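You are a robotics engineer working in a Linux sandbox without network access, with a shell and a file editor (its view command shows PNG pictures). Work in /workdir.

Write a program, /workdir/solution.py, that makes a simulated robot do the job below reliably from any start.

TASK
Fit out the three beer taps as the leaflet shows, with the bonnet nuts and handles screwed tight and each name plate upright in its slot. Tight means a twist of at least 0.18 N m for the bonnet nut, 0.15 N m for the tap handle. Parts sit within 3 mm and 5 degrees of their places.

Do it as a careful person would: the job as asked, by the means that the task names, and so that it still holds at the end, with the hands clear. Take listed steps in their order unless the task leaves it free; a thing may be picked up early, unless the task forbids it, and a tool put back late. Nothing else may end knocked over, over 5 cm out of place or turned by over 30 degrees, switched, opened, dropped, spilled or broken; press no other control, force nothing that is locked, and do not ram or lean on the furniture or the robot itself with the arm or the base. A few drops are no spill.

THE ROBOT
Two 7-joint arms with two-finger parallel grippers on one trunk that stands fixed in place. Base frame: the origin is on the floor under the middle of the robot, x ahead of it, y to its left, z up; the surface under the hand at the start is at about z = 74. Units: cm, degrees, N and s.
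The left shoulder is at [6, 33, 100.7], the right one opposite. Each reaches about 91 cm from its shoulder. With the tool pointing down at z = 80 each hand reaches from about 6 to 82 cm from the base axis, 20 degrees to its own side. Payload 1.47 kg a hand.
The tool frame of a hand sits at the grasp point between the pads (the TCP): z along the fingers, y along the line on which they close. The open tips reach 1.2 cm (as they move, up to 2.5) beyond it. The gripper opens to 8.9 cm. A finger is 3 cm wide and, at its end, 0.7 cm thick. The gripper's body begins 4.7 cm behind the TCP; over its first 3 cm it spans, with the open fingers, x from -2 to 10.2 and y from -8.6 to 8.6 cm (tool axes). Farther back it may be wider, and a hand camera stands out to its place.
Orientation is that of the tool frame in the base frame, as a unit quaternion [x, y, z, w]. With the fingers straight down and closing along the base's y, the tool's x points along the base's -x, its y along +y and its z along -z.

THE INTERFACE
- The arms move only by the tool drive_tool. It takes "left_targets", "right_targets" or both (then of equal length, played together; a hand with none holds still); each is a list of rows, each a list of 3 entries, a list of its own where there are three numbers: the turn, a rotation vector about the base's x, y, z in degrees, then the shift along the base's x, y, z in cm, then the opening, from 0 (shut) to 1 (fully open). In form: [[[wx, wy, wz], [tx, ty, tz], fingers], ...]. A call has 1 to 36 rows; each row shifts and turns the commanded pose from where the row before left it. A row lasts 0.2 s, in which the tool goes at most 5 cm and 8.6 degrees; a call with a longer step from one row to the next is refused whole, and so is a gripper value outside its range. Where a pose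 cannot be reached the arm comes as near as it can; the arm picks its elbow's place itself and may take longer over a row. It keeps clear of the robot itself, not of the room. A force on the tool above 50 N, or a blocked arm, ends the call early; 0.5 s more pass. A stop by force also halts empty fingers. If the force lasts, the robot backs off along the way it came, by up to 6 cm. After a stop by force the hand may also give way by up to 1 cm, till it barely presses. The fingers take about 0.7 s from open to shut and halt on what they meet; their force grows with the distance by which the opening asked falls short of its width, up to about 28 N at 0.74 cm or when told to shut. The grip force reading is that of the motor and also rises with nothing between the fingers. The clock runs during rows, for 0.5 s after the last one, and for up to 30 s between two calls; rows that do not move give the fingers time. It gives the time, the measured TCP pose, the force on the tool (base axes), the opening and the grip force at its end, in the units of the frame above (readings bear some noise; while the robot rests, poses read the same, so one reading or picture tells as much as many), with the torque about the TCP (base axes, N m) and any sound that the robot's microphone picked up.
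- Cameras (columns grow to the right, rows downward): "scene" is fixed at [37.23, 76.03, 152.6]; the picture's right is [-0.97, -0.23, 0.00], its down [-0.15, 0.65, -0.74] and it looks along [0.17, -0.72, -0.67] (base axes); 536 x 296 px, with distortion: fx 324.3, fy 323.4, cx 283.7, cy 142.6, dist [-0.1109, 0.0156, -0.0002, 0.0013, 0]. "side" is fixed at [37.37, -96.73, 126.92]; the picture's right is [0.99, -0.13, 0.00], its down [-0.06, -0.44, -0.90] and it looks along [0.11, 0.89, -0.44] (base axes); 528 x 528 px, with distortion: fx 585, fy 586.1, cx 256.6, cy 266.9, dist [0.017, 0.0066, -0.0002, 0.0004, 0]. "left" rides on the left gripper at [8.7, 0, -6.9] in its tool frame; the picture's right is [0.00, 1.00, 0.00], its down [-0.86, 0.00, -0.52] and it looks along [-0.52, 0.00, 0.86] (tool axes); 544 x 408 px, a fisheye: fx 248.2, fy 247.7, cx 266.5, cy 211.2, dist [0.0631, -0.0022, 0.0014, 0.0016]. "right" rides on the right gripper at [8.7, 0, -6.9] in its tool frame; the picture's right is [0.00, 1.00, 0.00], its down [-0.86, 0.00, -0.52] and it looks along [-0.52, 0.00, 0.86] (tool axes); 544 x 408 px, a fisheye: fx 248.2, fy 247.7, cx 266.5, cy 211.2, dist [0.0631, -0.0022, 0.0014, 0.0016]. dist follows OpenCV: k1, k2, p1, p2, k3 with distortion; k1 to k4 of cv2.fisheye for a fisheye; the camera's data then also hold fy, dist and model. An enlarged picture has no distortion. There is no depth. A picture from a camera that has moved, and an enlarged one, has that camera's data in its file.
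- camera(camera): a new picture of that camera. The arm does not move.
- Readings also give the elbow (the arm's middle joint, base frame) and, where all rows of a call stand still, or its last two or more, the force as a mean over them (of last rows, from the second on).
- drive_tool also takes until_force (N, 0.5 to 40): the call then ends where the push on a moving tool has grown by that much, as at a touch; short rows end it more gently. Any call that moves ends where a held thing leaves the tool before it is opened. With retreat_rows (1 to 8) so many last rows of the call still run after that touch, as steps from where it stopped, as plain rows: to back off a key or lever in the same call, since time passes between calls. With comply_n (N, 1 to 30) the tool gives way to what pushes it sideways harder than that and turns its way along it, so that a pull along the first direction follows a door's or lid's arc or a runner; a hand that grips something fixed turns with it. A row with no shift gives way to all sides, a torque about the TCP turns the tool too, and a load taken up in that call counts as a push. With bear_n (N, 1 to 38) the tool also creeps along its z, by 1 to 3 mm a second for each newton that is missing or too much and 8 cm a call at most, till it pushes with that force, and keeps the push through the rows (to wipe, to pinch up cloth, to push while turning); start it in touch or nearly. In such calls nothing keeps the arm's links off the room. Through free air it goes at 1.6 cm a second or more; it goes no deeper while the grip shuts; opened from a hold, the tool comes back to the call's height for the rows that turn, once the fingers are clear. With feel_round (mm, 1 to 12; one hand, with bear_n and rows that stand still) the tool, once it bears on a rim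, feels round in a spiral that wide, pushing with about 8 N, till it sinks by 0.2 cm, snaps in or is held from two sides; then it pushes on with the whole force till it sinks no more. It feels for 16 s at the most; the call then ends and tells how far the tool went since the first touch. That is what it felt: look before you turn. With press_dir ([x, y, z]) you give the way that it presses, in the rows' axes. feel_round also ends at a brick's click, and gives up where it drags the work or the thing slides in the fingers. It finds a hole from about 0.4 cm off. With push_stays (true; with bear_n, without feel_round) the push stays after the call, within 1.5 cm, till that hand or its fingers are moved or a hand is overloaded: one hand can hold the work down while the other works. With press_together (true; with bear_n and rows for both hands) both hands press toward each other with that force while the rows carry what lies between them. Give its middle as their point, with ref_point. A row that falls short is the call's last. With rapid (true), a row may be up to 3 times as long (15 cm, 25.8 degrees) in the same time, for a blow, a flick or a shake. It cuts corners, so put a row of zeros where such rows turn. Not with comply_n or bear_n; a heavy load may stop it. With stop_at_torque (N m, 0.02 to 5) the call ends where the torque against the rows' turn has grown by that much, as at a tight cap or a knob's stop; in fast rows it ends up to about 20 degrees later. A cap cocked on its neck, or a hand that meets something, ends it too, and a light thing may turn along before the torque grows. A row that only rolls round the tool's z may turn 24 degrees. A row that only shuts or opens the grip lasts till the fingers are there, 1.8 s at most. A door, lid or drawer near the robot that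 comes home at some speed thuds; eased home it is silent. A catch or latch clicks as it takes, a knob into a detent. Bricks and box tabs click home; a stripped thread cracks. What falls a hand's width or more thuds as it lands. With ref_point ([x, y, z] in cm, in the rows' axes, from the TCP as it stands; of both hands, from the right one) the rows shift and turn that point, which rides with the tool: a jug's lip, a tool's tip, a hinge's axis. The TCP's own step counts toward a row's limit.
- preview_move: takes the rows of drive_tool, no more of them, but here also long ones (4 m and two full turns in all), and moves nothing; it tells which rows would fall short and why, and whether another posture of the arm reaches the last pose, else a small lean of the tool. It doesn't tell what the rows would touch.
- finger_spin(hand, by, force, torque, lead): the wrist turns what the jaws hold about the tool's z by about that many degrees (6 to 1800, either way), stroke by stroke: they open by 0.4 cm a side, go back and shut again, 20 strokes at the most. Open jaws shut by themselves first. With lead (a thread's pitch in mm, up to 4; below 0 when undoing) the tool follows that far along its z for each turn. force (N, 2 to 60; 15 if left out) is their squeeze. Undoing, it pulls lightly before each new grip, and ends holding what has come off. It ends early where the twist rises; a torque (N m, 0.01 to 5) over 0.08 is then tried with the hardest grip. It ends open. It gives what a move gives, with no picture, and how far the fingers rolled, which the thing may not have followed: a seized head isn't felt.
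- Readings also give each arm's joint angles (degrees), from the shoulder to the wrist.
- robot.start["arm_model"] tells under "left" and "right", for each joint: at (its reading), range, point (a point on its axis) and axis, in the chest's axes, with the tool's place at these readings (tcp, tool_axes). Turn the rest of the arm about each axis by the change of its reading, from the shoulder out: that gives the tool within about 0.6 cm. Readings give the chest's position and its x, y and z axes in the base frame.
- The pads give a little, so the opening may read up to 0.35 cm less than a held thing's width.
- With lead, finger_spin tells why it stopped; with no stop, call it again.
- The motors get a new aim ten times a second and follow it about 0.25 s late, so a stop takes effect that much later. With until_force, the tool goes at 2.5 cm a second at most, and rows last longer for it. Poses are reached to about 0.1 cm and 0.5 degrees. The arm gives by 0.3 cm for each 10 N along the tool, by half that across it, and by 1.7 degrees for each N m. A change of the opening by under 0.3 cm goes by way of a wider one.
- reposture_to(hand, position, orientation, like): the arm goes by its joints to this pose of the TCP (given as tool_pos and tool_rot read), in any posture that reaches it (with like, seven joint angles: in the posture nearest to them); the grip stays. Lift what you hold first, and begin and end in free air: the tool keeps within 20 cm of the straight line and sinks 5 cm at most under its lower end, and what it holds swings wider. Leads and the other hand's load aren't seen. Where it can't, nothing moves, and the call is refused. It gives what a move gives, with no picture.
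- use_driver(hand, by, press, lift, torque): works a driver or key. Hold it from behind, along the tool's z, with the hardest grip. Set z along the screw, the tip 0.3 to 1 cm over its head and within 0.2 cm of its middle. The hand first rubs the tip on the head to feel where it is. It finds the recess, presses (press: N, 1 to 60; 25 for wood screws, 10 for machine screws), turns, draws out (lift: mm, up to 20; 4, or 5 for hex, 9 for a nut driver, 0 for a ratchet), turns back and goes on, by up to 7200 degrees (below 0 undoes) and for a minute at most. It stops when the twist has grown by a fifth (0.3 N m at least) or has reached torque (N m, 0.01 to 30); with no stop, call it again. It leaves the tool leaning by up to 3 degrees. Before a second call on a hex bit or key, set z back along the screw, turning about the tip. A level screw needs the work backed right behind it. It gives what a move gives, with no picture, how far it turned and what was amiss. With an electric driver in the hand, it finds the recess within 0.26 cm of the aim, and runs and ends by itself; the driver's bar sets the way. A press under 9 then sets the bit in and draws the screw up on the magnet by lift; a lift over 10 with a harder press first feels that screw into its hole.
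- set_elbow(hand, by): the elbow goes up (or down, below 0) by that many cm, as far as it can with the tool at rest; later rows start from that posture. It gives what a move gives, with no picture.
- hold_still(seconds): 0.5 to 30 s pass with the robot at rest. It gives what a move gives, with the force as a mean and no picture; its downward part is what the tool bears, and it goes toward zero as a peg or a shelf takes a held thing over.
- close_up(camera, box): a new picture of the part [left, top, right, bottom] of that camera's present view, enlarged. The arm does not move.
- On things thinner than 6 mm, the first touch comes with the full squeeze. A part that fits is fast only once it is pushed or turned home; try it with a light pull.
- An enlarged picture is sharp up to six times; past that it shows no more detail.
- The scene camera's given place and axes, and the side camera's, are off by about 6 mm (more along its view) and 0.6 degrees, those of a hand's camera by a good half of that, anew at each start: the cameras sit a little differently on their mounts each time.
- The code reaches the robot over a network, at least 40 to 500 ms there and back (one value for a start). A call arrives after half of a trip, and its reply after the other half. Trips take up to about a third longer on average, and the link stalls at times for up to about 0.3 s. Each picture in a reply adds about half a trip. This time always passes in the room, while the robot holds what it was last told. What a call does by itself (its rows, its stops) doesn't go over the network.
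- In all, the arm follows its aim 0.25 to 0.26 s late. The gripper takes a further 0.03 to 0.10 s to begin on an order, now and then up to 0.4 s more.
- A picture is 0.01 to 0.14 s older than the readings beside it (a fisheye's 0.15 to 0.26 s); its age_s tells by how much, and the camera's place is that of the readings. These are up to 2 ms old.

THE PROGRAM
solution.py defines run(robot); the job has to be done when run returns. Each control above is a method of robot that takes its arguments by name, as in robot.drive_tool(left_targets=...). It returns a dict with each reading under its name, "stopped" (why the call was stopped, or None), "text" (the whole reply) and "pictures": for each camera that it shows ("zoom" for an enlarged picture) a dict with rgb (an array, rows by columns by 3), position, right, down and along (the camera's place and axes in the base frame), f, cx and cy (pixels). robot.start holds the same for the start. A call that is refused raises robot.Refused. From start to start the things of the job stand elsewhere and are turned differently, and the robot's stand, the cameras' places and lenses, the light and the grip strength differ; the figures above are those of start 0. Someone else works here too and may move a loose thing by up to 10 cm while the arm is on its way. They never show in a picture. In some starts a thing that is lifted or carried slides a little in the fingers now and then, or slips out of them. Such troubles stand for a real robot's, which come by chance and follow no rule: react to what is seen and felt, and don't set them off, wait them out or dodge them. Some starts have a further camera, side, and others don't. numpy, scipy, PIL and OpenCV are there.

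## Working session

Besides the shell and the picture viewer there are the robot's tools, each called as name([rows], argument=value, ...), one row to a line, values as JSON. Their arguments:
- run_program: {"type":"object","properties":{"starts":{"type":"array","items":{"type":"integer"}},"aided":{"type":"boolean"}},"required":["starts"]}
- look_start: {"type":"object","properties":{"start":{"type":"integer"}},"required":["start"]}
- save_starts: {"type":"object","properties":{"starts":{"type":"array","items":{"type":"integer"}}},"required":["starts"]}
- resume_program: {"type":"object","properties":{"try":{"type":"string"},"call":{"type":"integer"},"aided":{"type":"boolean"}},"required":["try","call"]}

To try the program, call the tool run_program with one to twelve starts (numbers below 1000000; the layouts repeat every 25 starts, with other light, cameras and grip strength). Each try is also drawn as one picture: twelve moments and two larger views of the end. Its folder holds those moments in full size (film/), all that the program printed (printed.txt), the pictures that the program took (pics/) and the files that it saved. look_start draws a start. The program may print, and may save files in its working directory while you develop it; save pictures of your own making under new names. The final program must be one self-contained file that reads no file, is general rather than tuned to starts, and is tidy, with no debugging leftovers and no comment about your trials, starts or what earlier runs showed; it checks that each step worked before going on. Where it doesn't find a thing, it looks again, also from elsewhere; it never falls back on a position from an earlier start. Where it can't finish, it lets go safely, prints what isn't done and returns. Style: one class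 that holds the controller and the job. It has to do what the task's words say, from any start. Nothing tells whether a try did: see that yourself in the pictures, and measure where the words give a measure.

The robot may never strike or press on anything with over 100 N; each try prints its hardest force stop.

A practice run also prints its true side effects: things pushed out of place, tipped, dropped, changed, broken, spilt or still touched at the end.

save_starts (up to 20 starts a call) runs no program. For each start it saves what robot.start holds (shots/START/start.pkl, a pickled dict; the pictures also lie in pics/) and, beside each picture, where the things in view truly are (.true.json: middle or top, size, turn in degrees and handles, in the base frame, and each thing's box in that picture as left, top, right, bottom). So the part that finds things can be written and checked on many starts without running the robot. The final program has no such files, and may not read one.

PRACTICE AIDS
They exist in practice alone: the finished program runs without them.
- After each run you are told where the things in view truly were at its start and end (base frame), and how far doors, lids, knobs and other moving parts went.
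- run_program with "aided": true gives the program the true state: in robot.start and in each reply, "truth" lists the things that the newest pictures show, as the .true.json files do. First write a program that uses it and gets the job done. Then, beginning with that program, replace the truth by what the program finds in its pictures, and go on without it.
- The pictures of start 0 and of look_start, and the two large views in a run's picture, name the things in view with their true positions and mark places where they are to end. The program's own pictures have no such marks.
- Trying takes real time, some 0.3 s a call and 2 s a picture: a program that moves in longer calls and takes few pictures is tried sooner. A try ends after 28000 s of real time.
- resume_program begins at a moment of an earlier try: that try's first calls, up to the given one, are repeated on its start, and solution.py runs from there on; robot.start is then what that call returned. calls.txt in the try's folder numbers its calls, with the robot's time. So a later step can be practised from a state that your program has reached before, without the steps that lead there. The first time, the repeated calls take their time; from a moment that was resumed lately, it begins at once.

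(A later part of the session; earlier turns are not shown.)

```bash
cd /workdir && wc -l job.py devjob.py world.py t16.py && sed -n 1,420p job.py
```

```text
  1759 job.py
    58 devjob.py
    46 world.py
    29 t16.py
  1892 total
"""Fit out three beer taps: rail, name plates, ball washers, bonnet nuts, collars and handles.

Lengths are in cm, angles in degrees, and poses are 4 x 4 matrices in the base frame.
"""
import itertools
import math
from collections import namedtuple
from types import SimpleNamespace

import cv2
import numpy as np
from scipy.ndimage import gaussian_filter1d
from scipy.spatial.transform import Rotation

HANDS = ("left", "right")
SIDE = {"left": 1, "right": -1}
X, Y, Z = IDENTITY = np.eye(3)
FULL_OPENING = 8.88
MOUNT = np.array([8.68, 0.0, -7.0])
LENS_AXES = np.array([[0.0, 1.0, 0.0], [-0.856, 0.0, -0.517], [-0.517, 0.0, 0.856]])
REACH = 64.2

TABLE = 74.0
WORKSPACE = ((20, -65), (95, 80))
FAR = 999.0

# The block's frame has its origin on the table under its middle; the taps point along -x.
BLOCK = np.array([2.68, 16.9, 5.0])
DOWEL = np.array([0.0, 15.2, 11.2])
LEVER = np.array([-7.9, 0.0, 13.0])
CHANNEL = -6.5
TABLE_EDGE = -31.0
TAPS = {"red": 10.0, "green": 0.0, "blue": -10.0}
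PEG_BOARD = np.array([6.0, 8.0, 0.45])
PEG = np.array([3.7, 5.3, 3.0])
RACK = np.array([6.5, 9.0, 0.45])

RINGS = ("washer", "nut", "collar")

# Half sizes of the flat parts, and radius and height along the profile of the turned ones.
BOXES = {"rail": np.array([2.7, 17.4, 0.8]), "plate": np.array([0.25, 3.0, 3.0])}
PROFILES = {
    "washer": np.array([(0.55, 0), (0.84, 0), (0.84, 0.77), (0.55, 0.77), (0.55, 0)]),
    "collar": np.array([(0.55, 0), (0.93, 0), (0.93, 1.08), (0.55, 1.08), (0.55, 0)]),
    "nut": np.array([(1.0, 0), (1.35, 0), (1.35, 1.7), (1.1, 2.0), (0.55, 2.0), (0.55, 1.0)]),
    "handle": np.array([(0.5, 0), (0.94, 0), (0.94, 1.6), (1.04, 2.4), (0.93, 3.3), (1.06, 5.0), (1.26, 6.8), (1.4, 7.8),
                        (1.39, 8.6), (1.18, 9.2), (0.8, 9.5), (0, 9.5)])}
PLATE_CORNER = 1.8

# For each kind of part: its width between the pads, the height on it at which they hold and the least that they may
# reach, the radius of a close look, the point to watch while it is held, where its foot is put, and the push for that.
Kind = namedtuple("Kind", "width hold floor view watch seat push")
KINDS = {
    "rail": Kind(5.4, 0.8, 0.15, 12.0, Z * 1.6, np.array([0, 0, 10.0]), 12),
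    "plate": Kind(6.0, 3.8, 2.3, 5.0, Z * 2.5, np.array([0, 0, 10.0]), 8),
    "washer": Kind(1.7, 0.45, 0.12, 2.5, Z * 0.4, np.array([LEVER[0], 0, 8.8]), 8),
    "nut": Kind(2.7, 0.9, 0.3, 3.0, Z * 1.0, np.array([LEVER[0], 0, 8.65]), 8),
    "collar": Kind(1.87, 0.6, 0.2, 2.5, Z * 0.5, np.array([LEVER[0], 0, 9.95]), 8),
    "handle": Kind(2.8, 8.1, 5.0, 6.0, Z * 4.5, np.array([LEVER[0], 0, 11.7]), 4)}

# For each thread: the TCP's height over the foot while turning, the pitch, the turns to the seat, and the twist asked.
Thread = namedtuple("Thread", "grip pitch turns tight")
THREADS = {"nut": Thread(2.9, 0.108, 6.0, 0.18), "handle": Thread(8.5, 0.15, 4.3, 0.15)}

# A way to get at a part: the hand, the tool's pose at the part, and what is to follow from there.
Plan = namedtuple("Plan", "hand pose onward")

HOVER = 7.0
SLACK = 1.1
PARKING = np.array([34.0, 52.0, 106.0])

# Camera stations of the left hand (the right one's are mirrored): eye, target and the turn of the hand to prefer.
STATIONS = [((38, 42, 113), (42, 42, 74), 120), ((72, 42, 115), (70, 42, 74), 180),
            ((74, 13, 115), (70, 13, 74), 150), ((38, 11, 113), (44, 11, 74), 70)]
# The same in the block's frame.
BLOCK_STATIONS = [((-24, 6, 26), (-5, 3, 7), 60), ((2, 4, 36), (-2, 5, 10), 180), ((-10, 24, 30), (-3, 8, 10), -90)]
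SEARCH_STATIONS = [((-24, 42, 36), (-18, 40, 0)), ((-24, 12, 36), (-16, 12, 0)), ((-6, 6, 36), (-6, 6, 0)),
                   ((8, 12, 38), (8, 12, 0)), ((6, 40, 38), (4, 40, 0))]

# Against the table top: hue, its spread, least and most strength, least and most brightness.
COLOURS = {
    "red": (5, 20, 0.22, 9, -9, 9), "green": (-163, 30, 0.16, 9, -9, 9), "blue": (115, 25, 0.33, 9, -9, 9),
    "orange": (-30, 20, 0.22, 9, -9, 9), "brass": (-72, 24, 0.24, 9, -9, 0), "oak": (-66, 22, 0.09, 0.3, -0.6, 9),
    "walnut": (72, 24, 0.07, 0.25, -0.9, 0.1), "steel": (120, 30, 0.09, 0.35, -0.75, 9),
    "paper": (120, 30, 0.08, 0.35, -0.4, 9), "black": (115, 55, 0.05, 0.4, -9, -0.6),
    "pale": (0, 999, 0, 0.1, 0.2, 9), "table": (0, 999, 0, 0.06, -9, 9)}


class TapFitter:
    """The controller and the job."""

    class Setback(Exception):
        """A step did not work as planned."""

    def __init__(self, robot):
        self.robot = robot
        self.reading = robot.start
        self.mount_error = {hand: np.zeros(6) for hand in HANDS}
        self.opening = {hand: min(FULL_OPENING, self.reading[hand + "_opening"]) for hand in HANDS}
        self.lens = {hand: robot.start["pictures"][hand] for hand in HANDS}
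        chest = self.pose(self.reading["chest position"], np.array(self.reading["chest axes"]).T)
        self.arm = {}
        for hand, model in robot.start["arm_model"].items():
            self.arm[hand] = SimpleNamespace(
                at=np.array(model["at"]), limits=np.array(model["range"]),
                points=self.carry(chest, np.array(model["point"])),
                axes=np.array(model["axis"]) @ chest[:3, :3].T,
                tool=chest @ self.pose(model["tcp"], np.array(model["tool_axes"]).T))
        self.table_colours = {hand: [] for hand in HANDS}
        self.hand_clouds = {}
        self.random = np.random.default_rng(0)
        self.block = None
        self.load = {hand: None for hand in HANDS}
        self.table = self.box([50, 0, TABLE - 5], [80, 90, 5])
        self.vacant_slots = []
        self.fixtures = {"unknown": [self.box([55, 0, TABLE + 7], [35, 70, 7]), self.box([95, 0, TABLE + 13], [25, 70, 13])]}
        kinds = [(kind, colour) for kind in ("plate", "handle") for colour in TAPS] + [("rail", "oak")]
        kinds += [("washer", "orange"), ("nut", "steel"), ("collar", "black")] * 3
        self.parts = [SimpleNamespace(kind=kind, colour=colour, pose=None, inspected=False, not_at=[], failed=[],
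                                      fitted=False, turned=0.0)
                      for kind, colour in kinds]

    # ------------------------------------------------------------------ geometry

    @staticmethod
    def turn(vector):
        """The matrix of a rotation vector."""
        angle = math.hypot(*vector) + 1e-12
        x, y, z = (float(value) / angle for value in vector)
        cross = np.array([[0, -z, y], [z, 0, -x], [-y, x, 0]])
        return IDENTITY + math.sin(math.radians(angle)) * cross + (1 - math.cos(math.radians(angle))) * cross @ cross

    @staticmethod
    def turn_of(matrix):
        """The rotation vector of a matrix."""
        return np.degrees(cv2.Rodrigues(np.ascontiguousarray(matrix[:3, :3]))[0].ravel())

    @staticmethod
    def pose(position=(0, 0, 0), axes=np.eye(3)):
        matrix = np.eye(4)
        matrix[:3, :3], matrix[:3, 3] = axes, position
        return matrix

    @staticmethod
    def carry(pose, points):
        return np.asarray(points, float) @ pose[:3, :3].T + pose[:3, 3]

    @staticmethod
    def unit(vectors):
        return vectors / np.maximum(np.linalg.norm(vectors, axis=-1, keepdims=True), 1e-9)

    def shifted(self, pose, by):
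        return self.pose(pose[:3, 3] + by, pose[:3, :3])

    def downward(self, yaw, pitch=0.0, roll=0.0):
        """Tool axes with the fingers down; a positive pitch raises the camera's side."""
        return self.turn(Z * yaw) @ self.turn(X * roll) @ self.turn(Y * (180 - pitch))

    def swing(self, start, end):
        """The least rotation vector that takes one direction to another."""
        axis = np.cross(start, end)
        return self.unit(axis) * np.degrees(np.arctan2(np.linalg.norm(axis), start @ end))

    # ------------------------------------------------------------------ the arms

    def forward(self, hand, angles):
        """The tool's pose, and each joint's point and axis, at these joint angles."""
        arm = self.arm[hand]
        axes, points = np.empty((7, 3)), np.empty((7, 3))
        rotation, offset = np.eye(3), np.zeros(3)
        for i, change in enumerate(angles - arm.at):
            axes[i], points[i] = rotation @ arm.axes[i], rotation @ arm.points[i] + offset
            step = self.turn(axes[i] * change)
            rotation, offset = step @ rotation, step @ (offset - points[i]) + points[i]
        return self.pose(offset, rotation) @ arm.tool, points, axes

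    def solve(self, hand, pose, angles, rounds=6, elbow_pull=0.0):
        """Joint angles near the given ones for a pose, or None where the arm does not get there."""
        angles = np.array(angles, float)
        for _ in range(rounds):
            tool, points, axes = self.forward(hand, angles)
            error = np.r_[(pose[:3, 3] - tool[:3, 3]) / 20, np.radians(self.turn_of(pose @ np.linalg.inv(tool)))]
            if np.abs(error).max() < 0.004:
                return angles if np.linalg.norm(points[5] - points[1]) < REACH else None
            jacobian = np.vstack([np.cross(axes, tool[:3, 3] - points).T / 20, axes.T])
            inverse = jacobian.T @ np.linalg.inv(jacobian @ jacobian.T + 0.002 * np.eye(6))
            upright = np.zeros(7)
            upright[2] = -elbow_pull * np.radians(angles[2])
            step = np.degrees(inverse @ (error - jacobian @ upright) + upright)
            angles += step * min(1.0, 25 / np.abs(step).max())
        return None

    def within_limits(self, hand, angles, margin=6.0):
        limits = self.arm[hand].limits
        return angles is not None and bool(np.all((angles > limits[:, 0] + margin) & (angles < limits[:, 1] - margin)))

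    def posture(self, hand, pose, margin=10.0):
        """Joint angles for a pose with the elbow up, or None where it is out of reach."""
        arm = self.arm[hand]
        out = pose[:3, 3] - 25 * pose[:3, 2] - arm.points[1]
        if not 24 < np.linalg.norm(out) < REACH + 8:
            return None
        angles = np.array([np.degrees(np.arctan2(out[1], out[0])) * arm.axes[0, 2], 0, 0, 95, 0, 70, 0])
        tool, _, axes = self.forward(hand, angles)
        swung = self.turn(self.swing(tool[:3, 2], pose[:3, 2])) @ tool[:3, :3]
        angles[6] = self.turn_of(swung.T @ pose[:3, :3])[2] * np.sign(axes[6] @ tool[:3, 2])
        angles = self.solve(hand, pose, angles, rounds=14, elbow_pull=0.1)
        if angles is not None:
            angles[6] = (angles[6] + 180) % 360 - 180
        return angles if self.within_limits(hand, angles, margin) else None

    def line(self, start, end, extra_twist=0, step=4.5, turn=8.0):
        """Poses along a straight move, one for each row; extra_twist takes the wrist the other way round."""
        swing = self.swing(start[:3, 2], end[:3, 2])
        twist = self.turn_of((self.turn(swing) @ start[:3, :3]).T @ end[:3, :3])[2]
        twist -= 360 * extra_twist * np.sign(twist)
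        shift = end[:3, 3] - start[:3, 3]
        rows = int(max(1, np.ceil(np.linalg.norm(shift) / step), np.ceil(np.hypot(np.linalg.norm(swing), twist) / turn)))
        return [self.pose(start[:3, 3] + t * shift, self.turn(t * swing) @ start[:3, :3] @ self.turn(Z * t * twist))
                for t in np.arange(1, rows + 1) / rows]

    def trace(self, hand, poses, angles):
        """The joint angles at the end of a path, or None where the arm cannot follow it."""
        for pose in poses:
            angles = self.solve(hand, pose, angles)
            if not self.within_limits(hand, angles, margin=1.0):
                return None
        return angles

    # ------------------------------------------------------------------ moving

    def tool(self, hand):
        return self.pose(self.reading[hand + "_tool_pos"], Rotation.from_quat(self.reading[hand + "_tool_rot"]).as_matrix())

    def joints(self, hand):
        return np.array(self.reading[hand + "_joint angles"], float)

    def call(self, name, **arguments):
        try:
            reply = getattr(self.robot, name)(**arguments)
        except self.robot.Refused as refusal:
            raise self.Setback("%s was refused: %s" % (name, refusal)) from refusal
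        if "left_tool_pos" in reply:
            self.reading = reply
        return reply

    def follow(self, hand, poses, opening=None, **options):
        """Drive from where the tool stands through the poses, one row each. Returns why the arm stopped, or None."""
        if opening is not None:
            self.opening[hand] = opening
        fingers = float(self.opening[hand] / FULL_OPENING)
        rows = [[self.turn_of(pose[:3, :3] @ last[:3, :3].T).tolist(), (pose[:3, 3] - last[:3, 3]).tolist(), fingers]
                for last, pose in zip([self.tool(hand), *poses], poses)]
        for first in range(0, len(rows), 36):
            stopped = self.call("drive_tool", **{hand + "_targets": rows[first:first + 36]}, **options)["stopped"]
            if stopped:
                return stopped
        return None

    def grip(self, hand, opening):
        self.follow(hand, [self.tool(hand)], opening)

    def creep(self, hand, goal, force=6, step=0.5):
        """A slow straight move that ends at a touch. Returns whether it met something."""
        return bool(self.follow(hand, self.line(self.tool(hand), goal, step=step, turn=3), until_force=force))

    def settle(self, hand, goal, tolerance=0.12):
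        """Take out what is left of the way to a pose; the joints stick and slip, so each step stays short of it."""
        for _ in range(3):
            tool = self.tool(hand)
            shift, turn = goal[:3, 3] - tool[:3, 3], self.turn_of(goal @ np.linalg.inv(tool))
            distance = np.linalg.norm(shift)
            if distance < tolerance and np.linalg.norm(turn) < 0.7:
                return
            if self.creep(hand, self.nudged(tool, shift - self.unit(shift) * min(0.3 * distance, 0.08), turn)):
                return

    def roll(self, hand, degrees, step=23.0, **options):
        """Turn the tool about its own z. Returns how far it went and whether it was stopped."""
        start, rows = self.tool(hand), max(1, int(np.ceil(abs(degrees) / step)))
        poses = [start @ self.pose(axes=self.turn(Z * degrees * (row + 1) / rows)) for row in range(rows)]
        stopped = self.follow(hand, poses, **options)
        went = self.turn_of(np.linalg.inv(start) @ self.tool(hand))[2]
        return (went - degrees / 2 + 180) % 360 - 180 + degrees / 2, bool(stopped)

    # ------------------------------------------------------------------ cameras

    def picture(self, hand, data):
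        """A picture with its camera tied to the tool's reading."""
        view = SimpleNamespace(
            hand=hand, rgb=data.get("rgb"), given_axes=np.array([data["right"], data["down"], data["along"]], float),
            focal=np.array([data["f"], data.get("fy", data["f"])]), centre=np.array([data["cx"], data["cy"]]),
            fisheye=data["dist"] if data.get("model") == "fisheye" else None,
            tool=self.tool(hand), opening=self.reading[hand + "_opening"])
        self.mounted(view)
        view.depth = self.hand_mask(view) * np.float32(FAR)
        return view

    def mounted(self, view):
        """Set a view's place and axes from the calibration of its camera."""
        error = self.mount_error[view.hand]
        view.eye = self.carry(view.tool, MOUNT + error[:3])
        view.axes = view.given_axes @ self.turn(view.tool[:3, :3] @ error[3:]).T
        return view

    def snapshot(self, hand):
        return self.picture(hand, self.call("camera", camera=hand)["pictures"][hand])

    def close_up(self, hand, point, radius):
        """An enlarged picture of the given radius round a point."""
        right, down, along = LENS_AXES @ self.tool(hand)[:3, :3].T
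        view = self.picture(hand, dict(self.lens[hand], right=right, down=down, along=along))
        size = np.array(view.rgb.shape[1::-1])
        half = int(np.clip(view.focal[0] * radius / np.linalg.norm(point - view.eye), 45, size.min() // 2))
        middle = np.clip(self.project(view, point), half, size - half).astype(int)
        box = [*(middle - half).tolist(), *(middle + half).tolist()]
        return self.picture(hand, self.call("close_up", camera=hand, box=box)["pictures"]["zoom"])

    @staticmethod
    def project(view, points):
        local = (np.asarray(points, float) - view.eye) @ view.axes.T
        if view.fisheye is None:
            scale = 1 / np.maximum(local[..., 2], 1e-3)
        else:
            radius = np.maximum(np.hypot(local[..., 0], local[..., 1]), 1e-9)
            angle = np.minimum(np.arctan2(radius, local[..., 2]), 1.6)
            scale = angle * np.polyval([*view.fisheye[::-1], 1], angle ** 2) / radius
        return local[..., :2] * scale[..., None] * view.focal + view.centre

    def viewpoints(self, eye, target):
        """Tool poses that put the camera at eye, with the target in the part of the picture that no finger hides."""
        sight = self.turn(Y * 10) @ LENS_AXES[2]
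        wanted = self.unit(np.asarray(target, float) - eye)
        base = self.turn(self.swing(sight, wanted))
        poses = [self.turn(wanted * roll) @ base for roll in range(0, 360, 20)]
        return [self.pose(eye - axes @ MOUNT, axes) for axes in poses]

    # ------------------------------------------------------------------ shapes

    def box(self, centre, half, axes=np.eye(3)):
        return SimpleNamespace(pose=self.pose(centre, axes), half=np.array(half, float), round=False)

    def rod(self, start, end, radius):
        start, end = np.array(start, float), np.array(end, float)
        length = np.linalg.norm(end - start)
        along = (end - start) / length
        axes = self.turn(self.swing(Z, along * np.copysign(1, along[2])))
        return SimpleNamespace(pose=self.pose((start + end) / 2, axes), half=np.array([radius, radius, length / 2]),
                               round=True)

    def placed(self, pose, shapes):
        return [SimpleNamespace(pose=pose @ shape.pose, half=shape.half, round=shape.round) for shape in shapes]

    def skin(self, shape, spacing):
        """Points on the surface of a shape."""
        steps = [np.linspace(-1, 1, int(np.ceil(2 * half / spacing)) + 1) for half in shape.half]
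        grid = np.stack(np.meshgrid(*steps), -1).reshape(-1, 3)
        grid = grid[np.abs(grid).max(1) > 0.999]
        if shape.round:
            grid[:, :2] = self.unit(grid[:, :2]) * np.abs(grid[:, :2]).max(1, keepdims=True)
        return self.carry(shape.pose, grid * shape.half)

    @staticmethod
    def tip(opening):
        """How far the fingertips reach beyond the TCP."""
        return np.sqrt(5.5 ** 2 - (opening / 2 - 0.9) ** 2) - 2.95

    def hand_shapes(self, opening):
        """The gripper as boxes in its tool frame; the two pads come first."""
        tip, gap = self.tip(opening), opening / 2
        outer = np.array([gap + 2.6, tip - 6.14])
        base = np.array([3.5, -9.09])
        along = self.unit(outer - base)
        elbow = base + 4.5 * along + 2.0 * np.array([along[1], -along[0]])
        shapes = [self.box([0, side * (gap + 0.35), tip - 2.1], [1.55, 0.35, 2.1]) for side in (1, -1)]
        for side in (1, -1):
            shapes.append(self.box([0, side * (gap + 1.0), tip - 2.5], [0.85, 0.3, 1.6]))
            for start, end, width in ((np.array([gap + 1.15, tip - 4.5]), outer, 1.3), (outer, elbow, 0.65),
                                      (elbow, base, 0.65)):
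                middle, span = (start + end) / 2, end - start
                shapes.append(self.box([0, side * middle[0], middle[1]], [width, 0.6, np.linalg.norm(span) / 2 + 0.45],
                                       self.turn(X * -side * np.degrees(np.arctan2(*span)))))
        return shapes + [
            self.box([0, 0, -6.3], [2.6, 5.2, 1.7]), self.box([0, 0, -9.75], [3.2, 5.1, 1.75]),
            self.box([0, 0, -13.25], [3.75, 4.7, 1.75]), self.box([-4.5, 0, -10.2], [1.4, 2.5, 2.0]),
            self.box([6.05, 0, -10.8], [2.9, 0.55, 0.55], self.turn(Y * -33)),
            self.box([9.3, 0, -8.3], [1.25, 1.25, 1.25], self.turn(Y * -31)),
            self.rod([0, 0, -15], [0, 0, -29], 4.6)]

    def hand_mask(self, view):
        """The pixels of a view that show the scene and not the hand itself."""
        mask = np.ones(view.rgb.shape[:2], np.uint8)
        for shape in self.hand_shapes(view.opening)[:11]:
            pixels = self.project(view, self.carry(view.tool, self.skin(shape, 1.0)))
            cv2.fillConvexPoly(mask, cv2.convexHull(np.clip(pixels, -5000, 5000).astype(np.int32)), 0)
        if view.fisheye is not None:
            columns, rows = np.meshgrid(*map(np.arange, mask.shape[::-1]))
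            mask[np.hypot(columns - view.centre[0], rows - view.centre[1]) > 1.12 * view.focal[0]] = 0
        grow = 2 * int(view.focal[0] * 0.035) + 1
        return cv2.erode(mask, np.ones((grow, grow), np.uint8))

    # ------------------------------------------------------------------ maps of the table

    @staticmethod
    def grid(low, high, height, cell):
        xs, ys = (np.arange(low[i], high[i], cell) for i in range(2))
        return np.stack([*np.meshgrid(xs, ys, indexing="ij"), np.full((len(xs), len(ys)), height)], -1)

    @staticmethod
    def sample(image, pixels, mode=cv2.INTER_LINEAR):
        return cv2.remap(image, pixels.astype(np.float32), None, mode, borderValue=0)

    def develop(self, view):
        """Give a view its colours against the table top: brightness, redness and blueness, as logarithms."""
        red, green, blue = cv2.split(np.log(cv2.GaussianBlur(view.rgb.astype(np.float32), (0, 0), 0.6) + 8))
        colours = cv2.merge([green, red - green, blue - green])
        pixels = self.project(view, self.grid((40, -45), (80, 45), TABLE, 1.0))
        table = self.sample(colours, pixels)[self.sample(view.depth, pixels) > 0]
        if view.fisheye is not None and view.eye[2] > 105 and len(table) > 800:
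            self.table_colours[view.hand].append(np.median(table, axis=0))
```

```bash
cd /workdir && sed -n 420,860p job.py
```

```text
            self.table_colours[view.hand].append(np.median(table, axis=0))
        view.colours, view.maps = colours - np.median(self.table_colours[view.hand][-5:], axis=0), {}
        return view

    def occlude(self, views, shapes, blank=False):
        """Enter shapes into the views' depth pictures, so that what they hide (with blank, all their pixels) is unseen."""
        if not shapes:
            return
        points = np.vstack([self.skin(shape, 0.4 if shape.half.max() < 20 else 0.6) for shape in shapes])
        for view in views:
            ranges = np.linalg.norm(points - view.eye, axis=1)
            pixels = np.round(self.project(view, points)).astype(int)
            inside = ((pixels >= 0) & (pixels < view.depth.shape[::-1])).all(1)
            if inside.any():
                depth = np.full(view.depth.shape, FAR, np.float32)
                np.minimum.at(depth, tuple(pixels[inside].T[::-1]), 0 if blank else ranges[inside])
                size = 2 * int(0.3 * view.focal[0] / np.percentile(ranges[inside], 10) + 0.7) + 1
                view.depth = np.minimum(view.depth, cv2.erode(depth, np.ones((size, size), np.uint8)))

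    def seen(self, view, points, pixels):
        """Which of the points, with their pixels, nothing known hides in this view."""
        depth = self.sample(view.depth, pixels.reshape(len(pixels), -1, 2), cv2.INTER_NEAREST).reshape(pixels.shape[:-1])
        offsets = points - view.eye
        return (np.linalg.norm(offsets, axis=-1) < depth + 1.0) & (offsets @ view.axes[2] > 1.0)

    def overhead(self, views, points, name):
        """How much the points look like the named colour, on average over the views that see them."""
        total, count = 0.06, 0.3
        for view in views:
            if name not in view.maps:
                view.maps[name] = self.likeness(view.colours, name).astype(np.float32)
            pixels = self.project(view, points)
            seen = self.seen(view, points, pixels)
            total, count = total + seen * self.sample(view.maps[name], pixels), count + seen
        return (total / count).astype(np.float32)

    @staticmethod
    def likeness(colours, name):
        """How much each colour is like the named one, from 0 to 1."""
        hue, spread, least, most, darkest, brightest = COLOURS[name]
        light, strength = colours[..., 0], np.hypot(colours[..., 1], colours[..., 2])
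        off = np.abs((np.degrees(np.arctan2(colours[..., 2], colours[..., 1])) - hue + 180) % 360 - 180)
        ramps = [(spread - off) / 12, (strength - least) / (0.6 * least + 1e-3), (most - strength) / (0.4 * most),
                 (light - darkest) / 0.3, (brightest - light) / 0.3]
        return np.prod([np.clip(ramp + 0.5, 0, 1) for ramp in ramps], axis=0)

    def grounded(self, points):
        """The points moved up or down onto the table or a board on it."""
        points = np.array(points, float)
        points[..., 2] = TABLE
        for board in self.fixtures.get("boards", []):
            local = self.carry(np.linalg.inv(board.pose), points)
            points[(np.abs(local[..., :2]) < board.half[:2]).all(-1), 2] = board.pose[2, 3] + board.half[2]
        return points

    def spot(self, views, patches, yaws, area, count=1, cell=0.5, keep_off=()):
        """The best places and turns for a pattern, each with its score.

        A patch is a colour, its height, a rectangle (x from, to, y from, to) and a weight."""
        reach = int(max(np.hypot(np.abs(box[:2]).max(), np.abs(box[2:]).max()) for _, _, box, _ in patches) / cell) + 1
        points = self.grounded(self.grid(*area, TABLE, cell))
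        maps = {(name, rise): self.overhead(views, points + Z * rise, name) for name, rise in {patch[:2] for patch in patches}}
        offsets = self.grid([-reach] * 2, [reach + 1] * 2, 0, 1) * cell
        scores = []
        for yaw in yaws:
            x, y, _ = np.moveaxis(offsets @ self.turn(Z * yaw), -1, 0)
            kernels = dict.fromkeys(maps, 0)
            for name, rise, box, weight in patches:
                inside = np.prod([np.clip(gap / cell + 0.5, 0, 1) for gap in
                                  (x - box[0], box[1] - x, y - box[2], box[3] - y)], axis=0)
                kernels[name, rise] = kernels[name, rise] + weight * inside / inside.sum()
            scores.append(sum(cv2.filter2D(maps[key], -1, kernels[key], borderType=cv2.BORDER_REPLICATE) for key in maps))
        best, turns, found = np.max(scores, axis=0), np.argmax(scores, axis=0), []
        best[self.distances(points.reshape(-1, 3) + Z * 0.3, keep_off).reshape(best.shape) < 0.7] = -1
        for _ in range(count):
            at = np.unravel_index(best.argmax(), best.shape)
            found.append((float(best[at]), self.pose(points[at], self.turn(Z * yaws[turns[at]]))))
            best[np.linalg.norm(points - points[at], axis=-1) < 1.9] = -1
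        return found

    @staticmethod
    def framed(name, rise, half_x, half_y, gap, rim, weight=1.0):
        """Patches for a rectangle of a colour that is not found round it."""
        x, y = half_x + gap, half_y + gap
        sides = [(x, x + rim, -y, y), (-x - rim, -x, -y, y), (-x, x, y, y + rim), (-x, x, -y - rim, -y)]
        return [(name, rise, (-half_x, half_x, -half_y, half_y), weight)] + [(name, rise, box, -weight / 4) for box in sides]

    def tap_shapes(self):
        """The block with its taps, in its own frame."""
        shapes = [self.box([0, 0, BLOCK[2]], BLOCK)]
        for side in (1, -1):
            shapes += [self.box([0, side * 18.1, 0.12], [1.2, 1.3, 0.12]), self.rod([0, side * 18.2, 0], [0, side * 18.2, 0.7], 0.6),
                       self.rod([0, side * DOWEL[1], 10], DOWEL * [1, side, 1], 0.4)]
        for y in TAPS.values():
            shapes += [self.rod([-2.7, y, 6.2], [x, y, 6.2], radius) for x, radius in ((-3.0, 2.4), (-5, 1.65), (-11.2, 1.25))]
            shapes += [self.rod([-9.4, y, 5.2], [-11, y, 1.6], 0.6), self.rod([LEVER[0], y, 6.2], [LEVER[0], y, 8.75], 1.0),
                       self.rod([LEVER[0], y, 8], LEVER + Y * y, 0.5)]
        return shapes

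    def find_block(self, views):
        patches = self.framed("walnut", 10, 2.4, 16.5, 0.4, 1.5) + [
            ("table", 0, (-22, -13, -17, 17), 0.3), ("table", 0, (4, 7, -15, 15), 0.3)]
        patches += [("steel", 6.5, (-11, -3.5, y - 1, y + 1), 0.3) for y in TAPS.values()]
        score, pose = self.spot(views, patches, np.arange(-20, 21, 2), WORKSPACE)[0]
        return pose if score > 1.0 else None

    def find_furniture(self, views):
        """The leaflet and the two pale boards, as obstacles."""
        patches = [("paper", 0, (0.3, 3, -21, 21), 1), ("paper", 0, (-3, -0.3, -21, 21), -0.5),
                   ("paper", 0, (-2, 1.5, 22, 25), -0.25), ("paper", 0, (-2, 1.5, -25, -22), -0.25)]
        score, pose = self.spot(views, patches, np.arange(-30, 51, 2.5), ((45, -45), (110, 85)))[0]
        self.fixtures["leaflet"] = []
        if score > 0.3:
            lean = self.turn(Y * 28.5)
            self.fixtures["leaflet"] = self.placed(pose, [self.box(lean @ [0.4, 0, 15], [0.6, 21.8, 15.3], lean),
                                                          self.box([12, 0, 0.2], [12.5, 23.2, 0.2])])
        self.occlude(views, self.fixtures["leaflet"])
        boards = []
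        for side, half in ((1, PEG_BOARD), (-1, RACK)):
            middle = self.carry(self.block, [0, side * 36, 0])[:2]
            patches = self.framed("pale", 0.9, half[0], half[1], 0.2, 1.2)
            score, pose = self.spot(views, patches, [self.turn_of(self.block)[2]], (middle - 18, middle + 18))[0]
            if score > 0.15:
                boards.append(self.placed(pose, [self.box(Z * half[2], half)])[0])
                if side > 0:
                    self.fixtures["pegs"] = self.placed(pose, [self.rod(PEG * i * [1, 1, 0], PEG * [i, i, 1], 0.9) for i in (-1, 0, 1)])
        self.fixtures["boards"] = boards

    def part_shapes(self, kind):
        """A part in its own frame, whose origin is the middle of its foot."""
        if kind in BOXES:
            return [self.box(Z * BOXES[kind][2], BOXES[kind])]
        if kind == "handle":
            return [self.rod(Z * 0, Z * 4.5, 1.05), self.rod(Z * 4.5, Z * 9.5, 1.4)]
        radius, height = np.max(PROFILES[kind], axis=0)
        return [self.rod(Z * 0, Z * height, radius)]

    def part_cloud(self, kind, pose):
        return np.vstack([self.skin(shape, 0.6) for shape in self.placed(pose, self.part_shapes(kind))])

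    def patterns(self, part):
        """For each way in which a part may rest: its patches, the turns to try and its pose in the pattern."""
        if part.kind == "rail":
            return [(self.framed("oak", 1.6, 2.4, 17.1, 0.5, 1.0), np.arange(-90, 90, 3), np.eye(4))]
        if part.kind == "plate":
            upright = [(part.colour, rise, (-0.25, 0.25, -2.8, 2.8), 0.4) for rise in (1.2, 2, 4.7)]
            upright += [(part.colour, rise, (-0.25, 0.25, side - 0.5, side + 0.5), -0.2) for rise in (2, 4.7) for side in (-4, 4)]
            return [(upright, np.arange(-15, 16, 5), self.pose(Z * -0.3)),
                    (self.framed(part.colour, 0.5, 2.6, 2.6, 0.7, 1.0), np.arange(0, 90, 6),
                     self.pose([-3, 0, 0.25], self.turn(Y * 90)))]
        if part.kind == "handle":
            standing = [(part.colour, rise, (-0.6, 0.6, -0.6, 0.6), 0.25) for rise in (3, 5.5, 8.5)]
            lying = [(part.colour, 1.3, (3, 9, -0.6, 0.6), 0.7), ("brass", 1.0, (0.2, 1.6, -0.5, 0.5), 0.3)]
            return [(standing + [("brass", 0.9, (-0.5, 0.5, -0.5, 0.5), 0.25)], [0], np.eye(4)),
                    (lying, np.arange(0, 360, 6), self.pose(Z * 0.95, self.turn(Y * 86.5)))]
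        radius, height = np.max(PROFILES[part.kind], axis=0)
        return [(self.framed(part.colour, 0.7 * height, 0.7 * radius, 0.7 * radius, 0.5 * radius + 0.3, 0.6), [0], np.eye(4))]

    def candidates(self, views, part, area, count=1):
        """Likely poses of a part on the table, each with its score, the best first."""
        cell = 0.3 if part.kind in RINGS else 0.5
        taken = part.not_at + self.obstacles(without=[part], skip=("boards", "pegs", "rack" if part.kind == "plate" else ""))
        found = [(score, pose @ rest) for patches, yaws, rest in self.patterns(part)
                 for score, pose in self.spot(views, patches, yaws, area, count, cell, taken)]
        return sorted(found, key=lambda pair: -pair[0])[:count]

    def find_parts(self, views, area):
        """Look for each part whose place is not known."""
        self.occlude(views, [shape for part in self.parts if part.pose is not None
                             for shape in self.placed(part.pose, self.part_shapes(part.kind))], blank=True)
        for part in self.parts:
            if part.pose is None:
                alike = [other for other in self.parts if (other.kind, other.colour) == (part.kind, part.colour) and other.pose is None]
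                for other, (score, pose) in zip(alike, self.candidates(views, part, area, len(alike))):
                    other.score = score
                    if score > 0.3:
                        other.pose = pose
                        if part.kind == "plate" and pose[2, 2] > 0.9:
                            self.fixtures.setdefault("rack", []).extend(self.placed(pose, [self.box(Z * 0.7, [0.8, 3.6, 0.7])]))
                        self.occlude(views, self.placed(pose, self.part_shapes(part.kind)), blank=True)

    # ------------------------------------------------------------------ measuring by edges

    @staticmethod
    def strokes(starts, ends, spacing):
        """Points and tangents along straight edges, as rows of six."""
        rows = [np.zeros((0, 6))]
        for start, end in zip(starts, ends):
            count = int(np.ceil(np.linalg.norm(end - start) / spacing))
            steps = (np.arange(count)[:, None] + 0.5) / count
            rows.append(np.c_[start + steps * (end - start), np.tile(end - start, (count, 1))])
        return np.vstack(rows)

    def prism_edges(self, corners, height, eye, spacing):
        """The edges of an upright prism, its corners listed anticlockwise, that face the eye."""
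        low = np.c_[corners, np.zeros(len(corners))]
        high, onward = low + Z * height, np.roll(low, -1, axis=0) - low
        facing = np.sum(np.cross(onward, Z) * (eye - low), axis=1) > 0
        top, bottom, upright = facing | (eye[2] > height), facing | (eye[2] < 0), facing != np.roll(facing, 1)
        return self.strokes([*high[top], *low[bottom], *low[upright]],
                            [*(high + onward)[top], *(low + onward)[bottom], *high[upright]], spacing)

    def lathe_edges(self, profile, eye, spacing):
        """The outline and the sharp rims of a turned shape; its profile lists radius and height from below."""
        profile = np.array(profile, float)
        runs = self.unit(np.diff(profile, axis=0))
        distance, bearing = np.hypot(eye[0], eye[1]), np.arctan2(eye[1], eye[0])
        limits = (runs[:, 1] * profile[:-1, 0] + runs[:, 0] * (eye[2] - profile[:-1, 1])) / max(distance, 1e-6)
        rows = []
        for i in range(1, len(runs)):
            angles = np.linspace(-np.pi, np.pi, int(np.ceil(2 * np.pi * profile[i, 0] / spacing)), endpoint=False)
            below, above = (runs[k, 1] * np.cos(angles) > limits[k] for k in (i - 1, i))
            angles = angles[(below != above) | (above & (runs[i - 1] @ runs[i] < 0.8))] + bearing
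            out = np.c_[np.cos(angles), np.sin(angles), 0 * angles]
            rows.append(np.c_[out * profile[i, 0] + Z * profile[i, 1], np.cross(Z, out)])
        for i in np.flatnonzero((runs[:, 1] > 0) & (np.abs(limits) < runs[:, 1])):
            for angle in bearing + np.array([1, -1]) * np.arccos(limits[i] / runs[i, 1]):
                ends = profile[i:i + 2] @ [[np.cos(angle), np.sin(angle), 0], Z]
                rows.append(self.strokes(ends[:1], ends[1:], spacing))
        return np.vstack(rows)

    @staticmethod
    def rectangle(half_x, half_y):
        return np.array([[1, -1], [1, 1], [-1, 1], [-1, -1]]) * [half_x, half_y]

    def block_edges(self, eye):
        rows = [self.prism_edges(self.rectangle(*BLOCK[:2]), 2 * BLOCK[2], eye, 0.7)]
        pins = [(DOWEL * [1, side, 1], [(0.39, -1.2), (0.39, -0.2), (0.22, 0), (0, 0)]) for side in (1, -1)]
        pins += [(LEVER + Y * y, [(0.49, -3.5), (0.49, -0.1), (0.39, 0), (0, 0)]) for y in TAPS.values()]
        for top, profile in pins:
            rows.append(self.lathe_edges(profile, eye - top, 0.2) + np.r_[top, 0, 0, 0])
        rows = np.vstack(rows)
        return rows[rows[:, 2] > 0.5]

    def visible_edges(self, view, pose, edges):
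        """The edge points of a thing that a view shows: in its own frame, in the picture, and their normals there."""
        rows = edges(self.carry(np.linalg.inv(pose), view.eye))
        points = self.carry(pose, rows[:, :3])
        pixels = self.project(view, points)
        tangents = self.unit(self.project(view, points + 0.01 * self.unit(rows[:, 3:]) @ pose[:3, :3].T) - pixels)
        shown = self.seen(view, points, pixels) & ((pixels > 4) & (pixels < np.array(view.depth.shape[::-1]) - 5)).all(1)
        return rows[shown, :3], pixels[shown], tangents[shown, ::-1] * [-1, 1]

    @staticmethod
    def contrasts(view):
        """A view's brightness and colour on scales on which an edge of either counts alike."""
        red, green, blue = cv2.split(np.log(view.rgb.astype(np.float32) + 15))
        return cv2.merge([green, 1.5 * (red - green), 1.5 * (blue - green)])

    def match(self, view, pose, edges, reach):
        """For each edge point, the picture's edge within reach (cm) across it, and a weight."""
        points, pixels, normals = self.visible_edges(view, pose, edges)
        scale = view.focal[0] / np.linalg.norm(self.carry(pose, points) - view.eye, axis=1)
        if len(points) == 0:
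            return SimpleNamespace(points=points, pixels=pixels, normals=normals, weights=scale, scale=scale)
        reach = max(2.0, reach * np.median(scale))
        steps = np.arange(-reach - 4, reach + 4.1, 0.5)
        across = pixels[:, None] + steps[:, None] * normals[:, None]
        image = self.contrasts(view)
        profile = sum(self.sample(image, across + aside * normals[:, None, ::-1] * [-1, 1]) for aside in (-1.5, 0, 1.5)) / 3
        slope = np.linalg.norm(gaussian_filter1d(profile, 2.0, axis=1, order=1), axis=2) * 2
        peaks = (slope >= np.roll(slope, 1, axis=1)) & (slope > np.roll(slope, -1, axis=1)) & (np.abs(steps) <= reach)
        rating = peaks * np.sqrt(slope) * np.exp(-0.5 * (steps / reach) ** 2)
        at, every = np.clip(rating.argmax(1), 1, len(steps) - 2), np.arange(len(points))
        before, peak, after = (slope[every, at + k] for k in (-1, 0, 1))
        offsets = steps[at] + 0.25 * (before - after) / np.minimum(before - 2 * peak + after, -1e-6)
        weights = peaks[every, at] * np.clip(peak / 0.025 - 0.4, 0, 1)
        return SimpleNamespace(points=points, pixels=pixels + (offsets * peaks[every, at])[:, None] * normals,
                               normals=normals, weights=weights, scale=scale)

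    def fit(self, views, edges, place, spread, reaches, matches=None):
        """Adjust values, of the given spread about zero, till the edges of the thing at place(values) lie on those seen.

        Returns its pose and the share of its edges that the pictures bear out."""
        values, spread = np.zeros(len(spread)), np.array(spread, float)

        def misses(trial):
            pose = place(trial)
            return np.concatenate([np.sum((self.project(view, self.carry(pose, m.points)) - m.pixels) * m.normals, axis=1)
                                   / m.scale for view, m in zip(views, matches)])

        for stage, reach in enumerate(reaches):
            if stage or matches is None:
                matches = [self.match(view, place(values), edges, reach) for view in views]
            strengths = np.concatenate([m.weights for m in matches])
            miss = misses(values)
            slopes = np.array([misses(values + step) - miss for step in np.diag(spread * 0.01)]).T * 100
            change = np.zeros(len(values))
            for tolerance in reach / np.array([1.5, 3, 5, 5]):
                weights = strengths / (1 + ((miss + slopes @ change) / tolerance) ** 2) / 0.04 ** 2
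                change = -np.linalg.solve((slopes.T * weights) @ slopes + np.eye(len(values)),
                                          (slopes.T * weights) @ miss + values / spread)
            values = values + change * spread
        return place(values), np.sum(strengths * (np.abs(misses(values)) < 0.06)) / max(len(strengths), 20)

    def search(self, views, edges, poses, step):
        """Of the poses, which lie a step apart, the one at which the edges of a thing lie best on those seen."""
        poses, total = np.array(poses), 0
        for view in views:
            points, _, normals = self.visible_edges(view, poses[len(poses) // 2], edges)
            if len(points) == 0:
                continue
            blur = max(1.0, 0.4 * step * view.focal[0] / np.linalg.norm(poses[0, :3, 3] - view.eye))
            image = cv2.GaussianBlur(self.contrasts(view), (0, 0), blur)
            pixels = self.project(view, points @ poses[:, :3, :3].transpose(0, 2, 1) + poses[:, None, :3, 3])
            steps = self.sample(image, pixels + blur * normals) - self.sample(image, pixels - blur * normals)
            total = total + np.sqrt(np.minimum(np.linalg.norm(steps, axis=2), 0.3)).sum(1)
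        return poses[np.argmax(total)]

    def nudged(self, pose, shift, turn=(0, 0, 0)):
        return self.pose(pose[:3, 3] + shift, self.turn(turn) @ pose[:3, :3])

    def around(self, pose, reach, step, yaws=(0,)):
        """Poses on a level grid round a pose."""
        steps = np.linspace(-reach, reach, 2 * int(reach / step) + 1)
        turned = [self.nudged(pose, 0, Z * yaw) for yaw in yaws]
        return [self.shifted(one, [x, y, 0]) for one in turned for x in steps for y in steps]

    def calibrate(self, views, rough):
        """Find the block's pose together with how each camera sits on its hand."""
        def place(values):
            self.mount_error = dict(zip(HANDS, values[3:].reshape(2, 6)))
            for view in views:
                self.mounted(view)
            return self.nudged(rough, [*values[:2], 0], Z * values[2])

        matches = []
        for view in views:
            near = self.search([view], self.block_edges, self.around(rough, 1.8, 0.2, np.arange(-5, 5.1)), 0.2)
            near, _ = self.fit([view], self.block_edges, lambda values: self.nudged(near, values[:3], values[3:]),
                               [0.3] * 3 + [0.5] * 3, (0.3, 0.2, 0.12))
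            matches.append(self.match(view, near, self.block_edges, 0.1))
        return self.fit(views, self.block_edges, place, [1, 1, 2] + ([0.2] * 3 + [0.25] * 3) * 2,
                        (2.0, 0.2, 0.12, 0.08), matches)

    # ------------------------------------------------------------------ routes

    def obstacles(self, without=(), skip=()):
        shapes = [shape for name, group in self.fixtures.items() if name not in skip for shape in group]
        for part in self.parts:
            if part.pose is not None and not any(part is other for other in [*without, *self.load.values()]):
                shapes += self.placed(part.pose, self.part_shapes(part.kind))
        return shapes

    @staticmethod
    def distances(points, shapes, far=3.0):
        """How far each point is from the nearest shape, up to far; below zero inside one."""
        nearest = np.full(len(points), far)
        if not shapes:
            return nearest
        spans = np.array([np.abs(shape.pose[:3, :3]) @ shape.half + far for shape in shapes])
        middles = np.array([shape.pose[:3, 3] for shape in shapes])
        low = np.flatnonzero(points[:, 2] < (middles + spans)[:, 2].max())
        if len(low) == 0:
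            return nearest
        x, y, z = np.ascontiguousarray(points[low].T)
        bounds = np.array([[x.min(), y.min(), z.min()], [x.max(), y.max(), z.max()]])
        for i in np.flatnonzero(((middles + spans > bounds[0]) & (middles - spans < bounds[1])).all(1)):
            shape, middle, span = shapes[i], middles[i], spans[i]
            near = low[(np.abs(y - middle[1]) < span[1]) & (np.abs(x - middle[0]) < span[0]) & (z < middle[2] + span[2])]
            local = np.abs((points[near] - middle) @ shape.pose[:3, :3])
            if shape.round:
                local[:, 0], local[:, 1] = np.hypot(local[:, 0], local[:, 1]), -far
            local -= shape.half
            gap = np.linalg.norm(np.maximum(local, 0), axis=1) + np.minimum(local.max(1), 0)
            nearest[near] = np.minimum(nearest[near], gap)
        return nearest

    def hand_cloud(self, opening):
        key = round(float(opening), 1)
        if key not in self.hand_clouds:
            shapes = self.hand_shapes(key)
            spacings = [0.6] * 2 + [0.8] * 8 + [1.2] * 6 + [2.5]
            self.hand_clouds[key] = np.vstack([self.skin(*pair) for pair in zip(shapes, spacings)])
        return self.hand_clouds[key]

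    def moving_cloud(self, hand):
        """Points on the hand and on what it holds, in the tool frame."""
        part = self.load[hand]
        if part is None:
            return self.hand_cloud(self.opening[hand])
        return np.vstack([self.hand_cloud(self.reading[hand + "_opening"]), self.part_cloud(part.kind, part.in_hand)])

    def clearances(self, cloud, poses, shapes, far=3.0):
        """The least gap between the cloud and the shapes at each pose."""
        poses = np.array(poses)
        points = cloud @ poses[:, :3, :3].transpose(0, 2, 1) + poses[:, None, :3, 3]
        return self.distances(points.reshape(-1, 3), shapes, far).reshape(len(poses), -1).min(1)

    def within_reach(self, hand, pose):
        """The pose, drawn level toward the shoulder as far as the arm's length makes that needful."""
        arm = self.arm[hand]
        out = self.carry(pose @ np.linalg.inv(arm.tool), arm.points[5]) - arm.points[1]
        excess = np.linalg.norm(out[:2]) - np.sqrt(max(0.0, (REACH - 0.6) ** 2 - out[2] ** 2))
        return self.shifted(pose, -max(0.0, excess) * self.unit(out * [1, 1, 0]))

    def routes(self, hand, start, goal):
        """Lists of corners between two poses: straight, over the top, and then by way of random points."""
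        yield [goal]
        ends = np.array([start[:3, 3], goal[:3, 3]])
        for height in np.arange(ends[:, 2].max(), 116, 3.0):
            yield [self.within_reach(hand, self.shifted(end, Z * (height - end[2, 3]))) for end in (start, goal)] + [goal]
        for attempt in range(40):
            tops = [self.shifted(end, Z * self.random.uniform(0, max(1, 101 - end[2, 3]))) for end in (start, goal)]
            via = ends[0] + self.random.uniform(0.1, 0.9) * (ends[1] - ends[0]) + self.random.uniform([-14, -8, 0], [3, 8, 0])
            via[2] = self.random.uniform(92, 106)
            yield [self.within_reach(hand, pose) for pose in (tops[0], self.pose(via, tops[attempt % 2][:3, :3]), tops[1])] + [goal]

    def plan_route(self, hand, goal, onward=None):
        """The rows of a route to the goal that keeps clear of everything and from whose end the arm can go onward, or None."""
        beyond = [] if onward is None else self.line(goal, onward)
        start, cloud = self.tool(hand), self.moving_cloud(hand)
        shapes = self.obstacles() + [self.table]
        end_gaps = self.clearances(cloud, [start, goal], shapes)
        for corners in self.routes(hand, start, goal):
            for extra_twist in (0, 1):
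                legs = [(a, b, extra_twist * (np.abs(a - b)[:3, :3].max() > 1e-6))
                        for a, b in zip([start] + corners, corners) if np.abs(a - b).max() > 1e-6]
                rows = [pose for a, b, twist in legs for pose in self.line(a, b, twist) + [b]][:-1]
                if not rows:
                    return [goal]
                if self.trace(hand, rows + beyond, self.joints(hand)) is None:
                    continue
                fine = np.array([pose for leg in legs for pose in self.line(*leg, step=1.5)])
                wanted = np.full(len(fine), 1.8)
                for gap, end in zip(end_gaps, (start, goal)):
                    aside = np.linalg.norm(fine[:, :2, 3] - end[:2, 3], axis=1) + 5 * np.abs(fine - end)[:, :3, :3].max((1, 2))
                    wanted = np.minimum(wanted, min(gap - 0.15, 0.5) + 0.25 * aside)
                if all(np.all(self.clearances(cloud, fine[first::5], shapes) >= wanted[first::5]) for first in range(min(5, len(fine)))):
                    return rows
        return None

    def travel(self, hand, goal, rows=None):
        rows = rows or self.plan_route(hand, goal)
        if rows is None:
            raise self.Setback("no free way for the %s arm" % hand)
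        stopped = self.follow(hand, rows + [goal] * 2)
        error = np.linalg.inv(goal) @ self.tool(hand)
        if stopped or np.linalg.norm(error[:3, 3]) > 1.5 or np.linalg.norm(self.turn_of(error)) > 5:
            raise self.Setback("the %s arm did not arrive" % hand)
```

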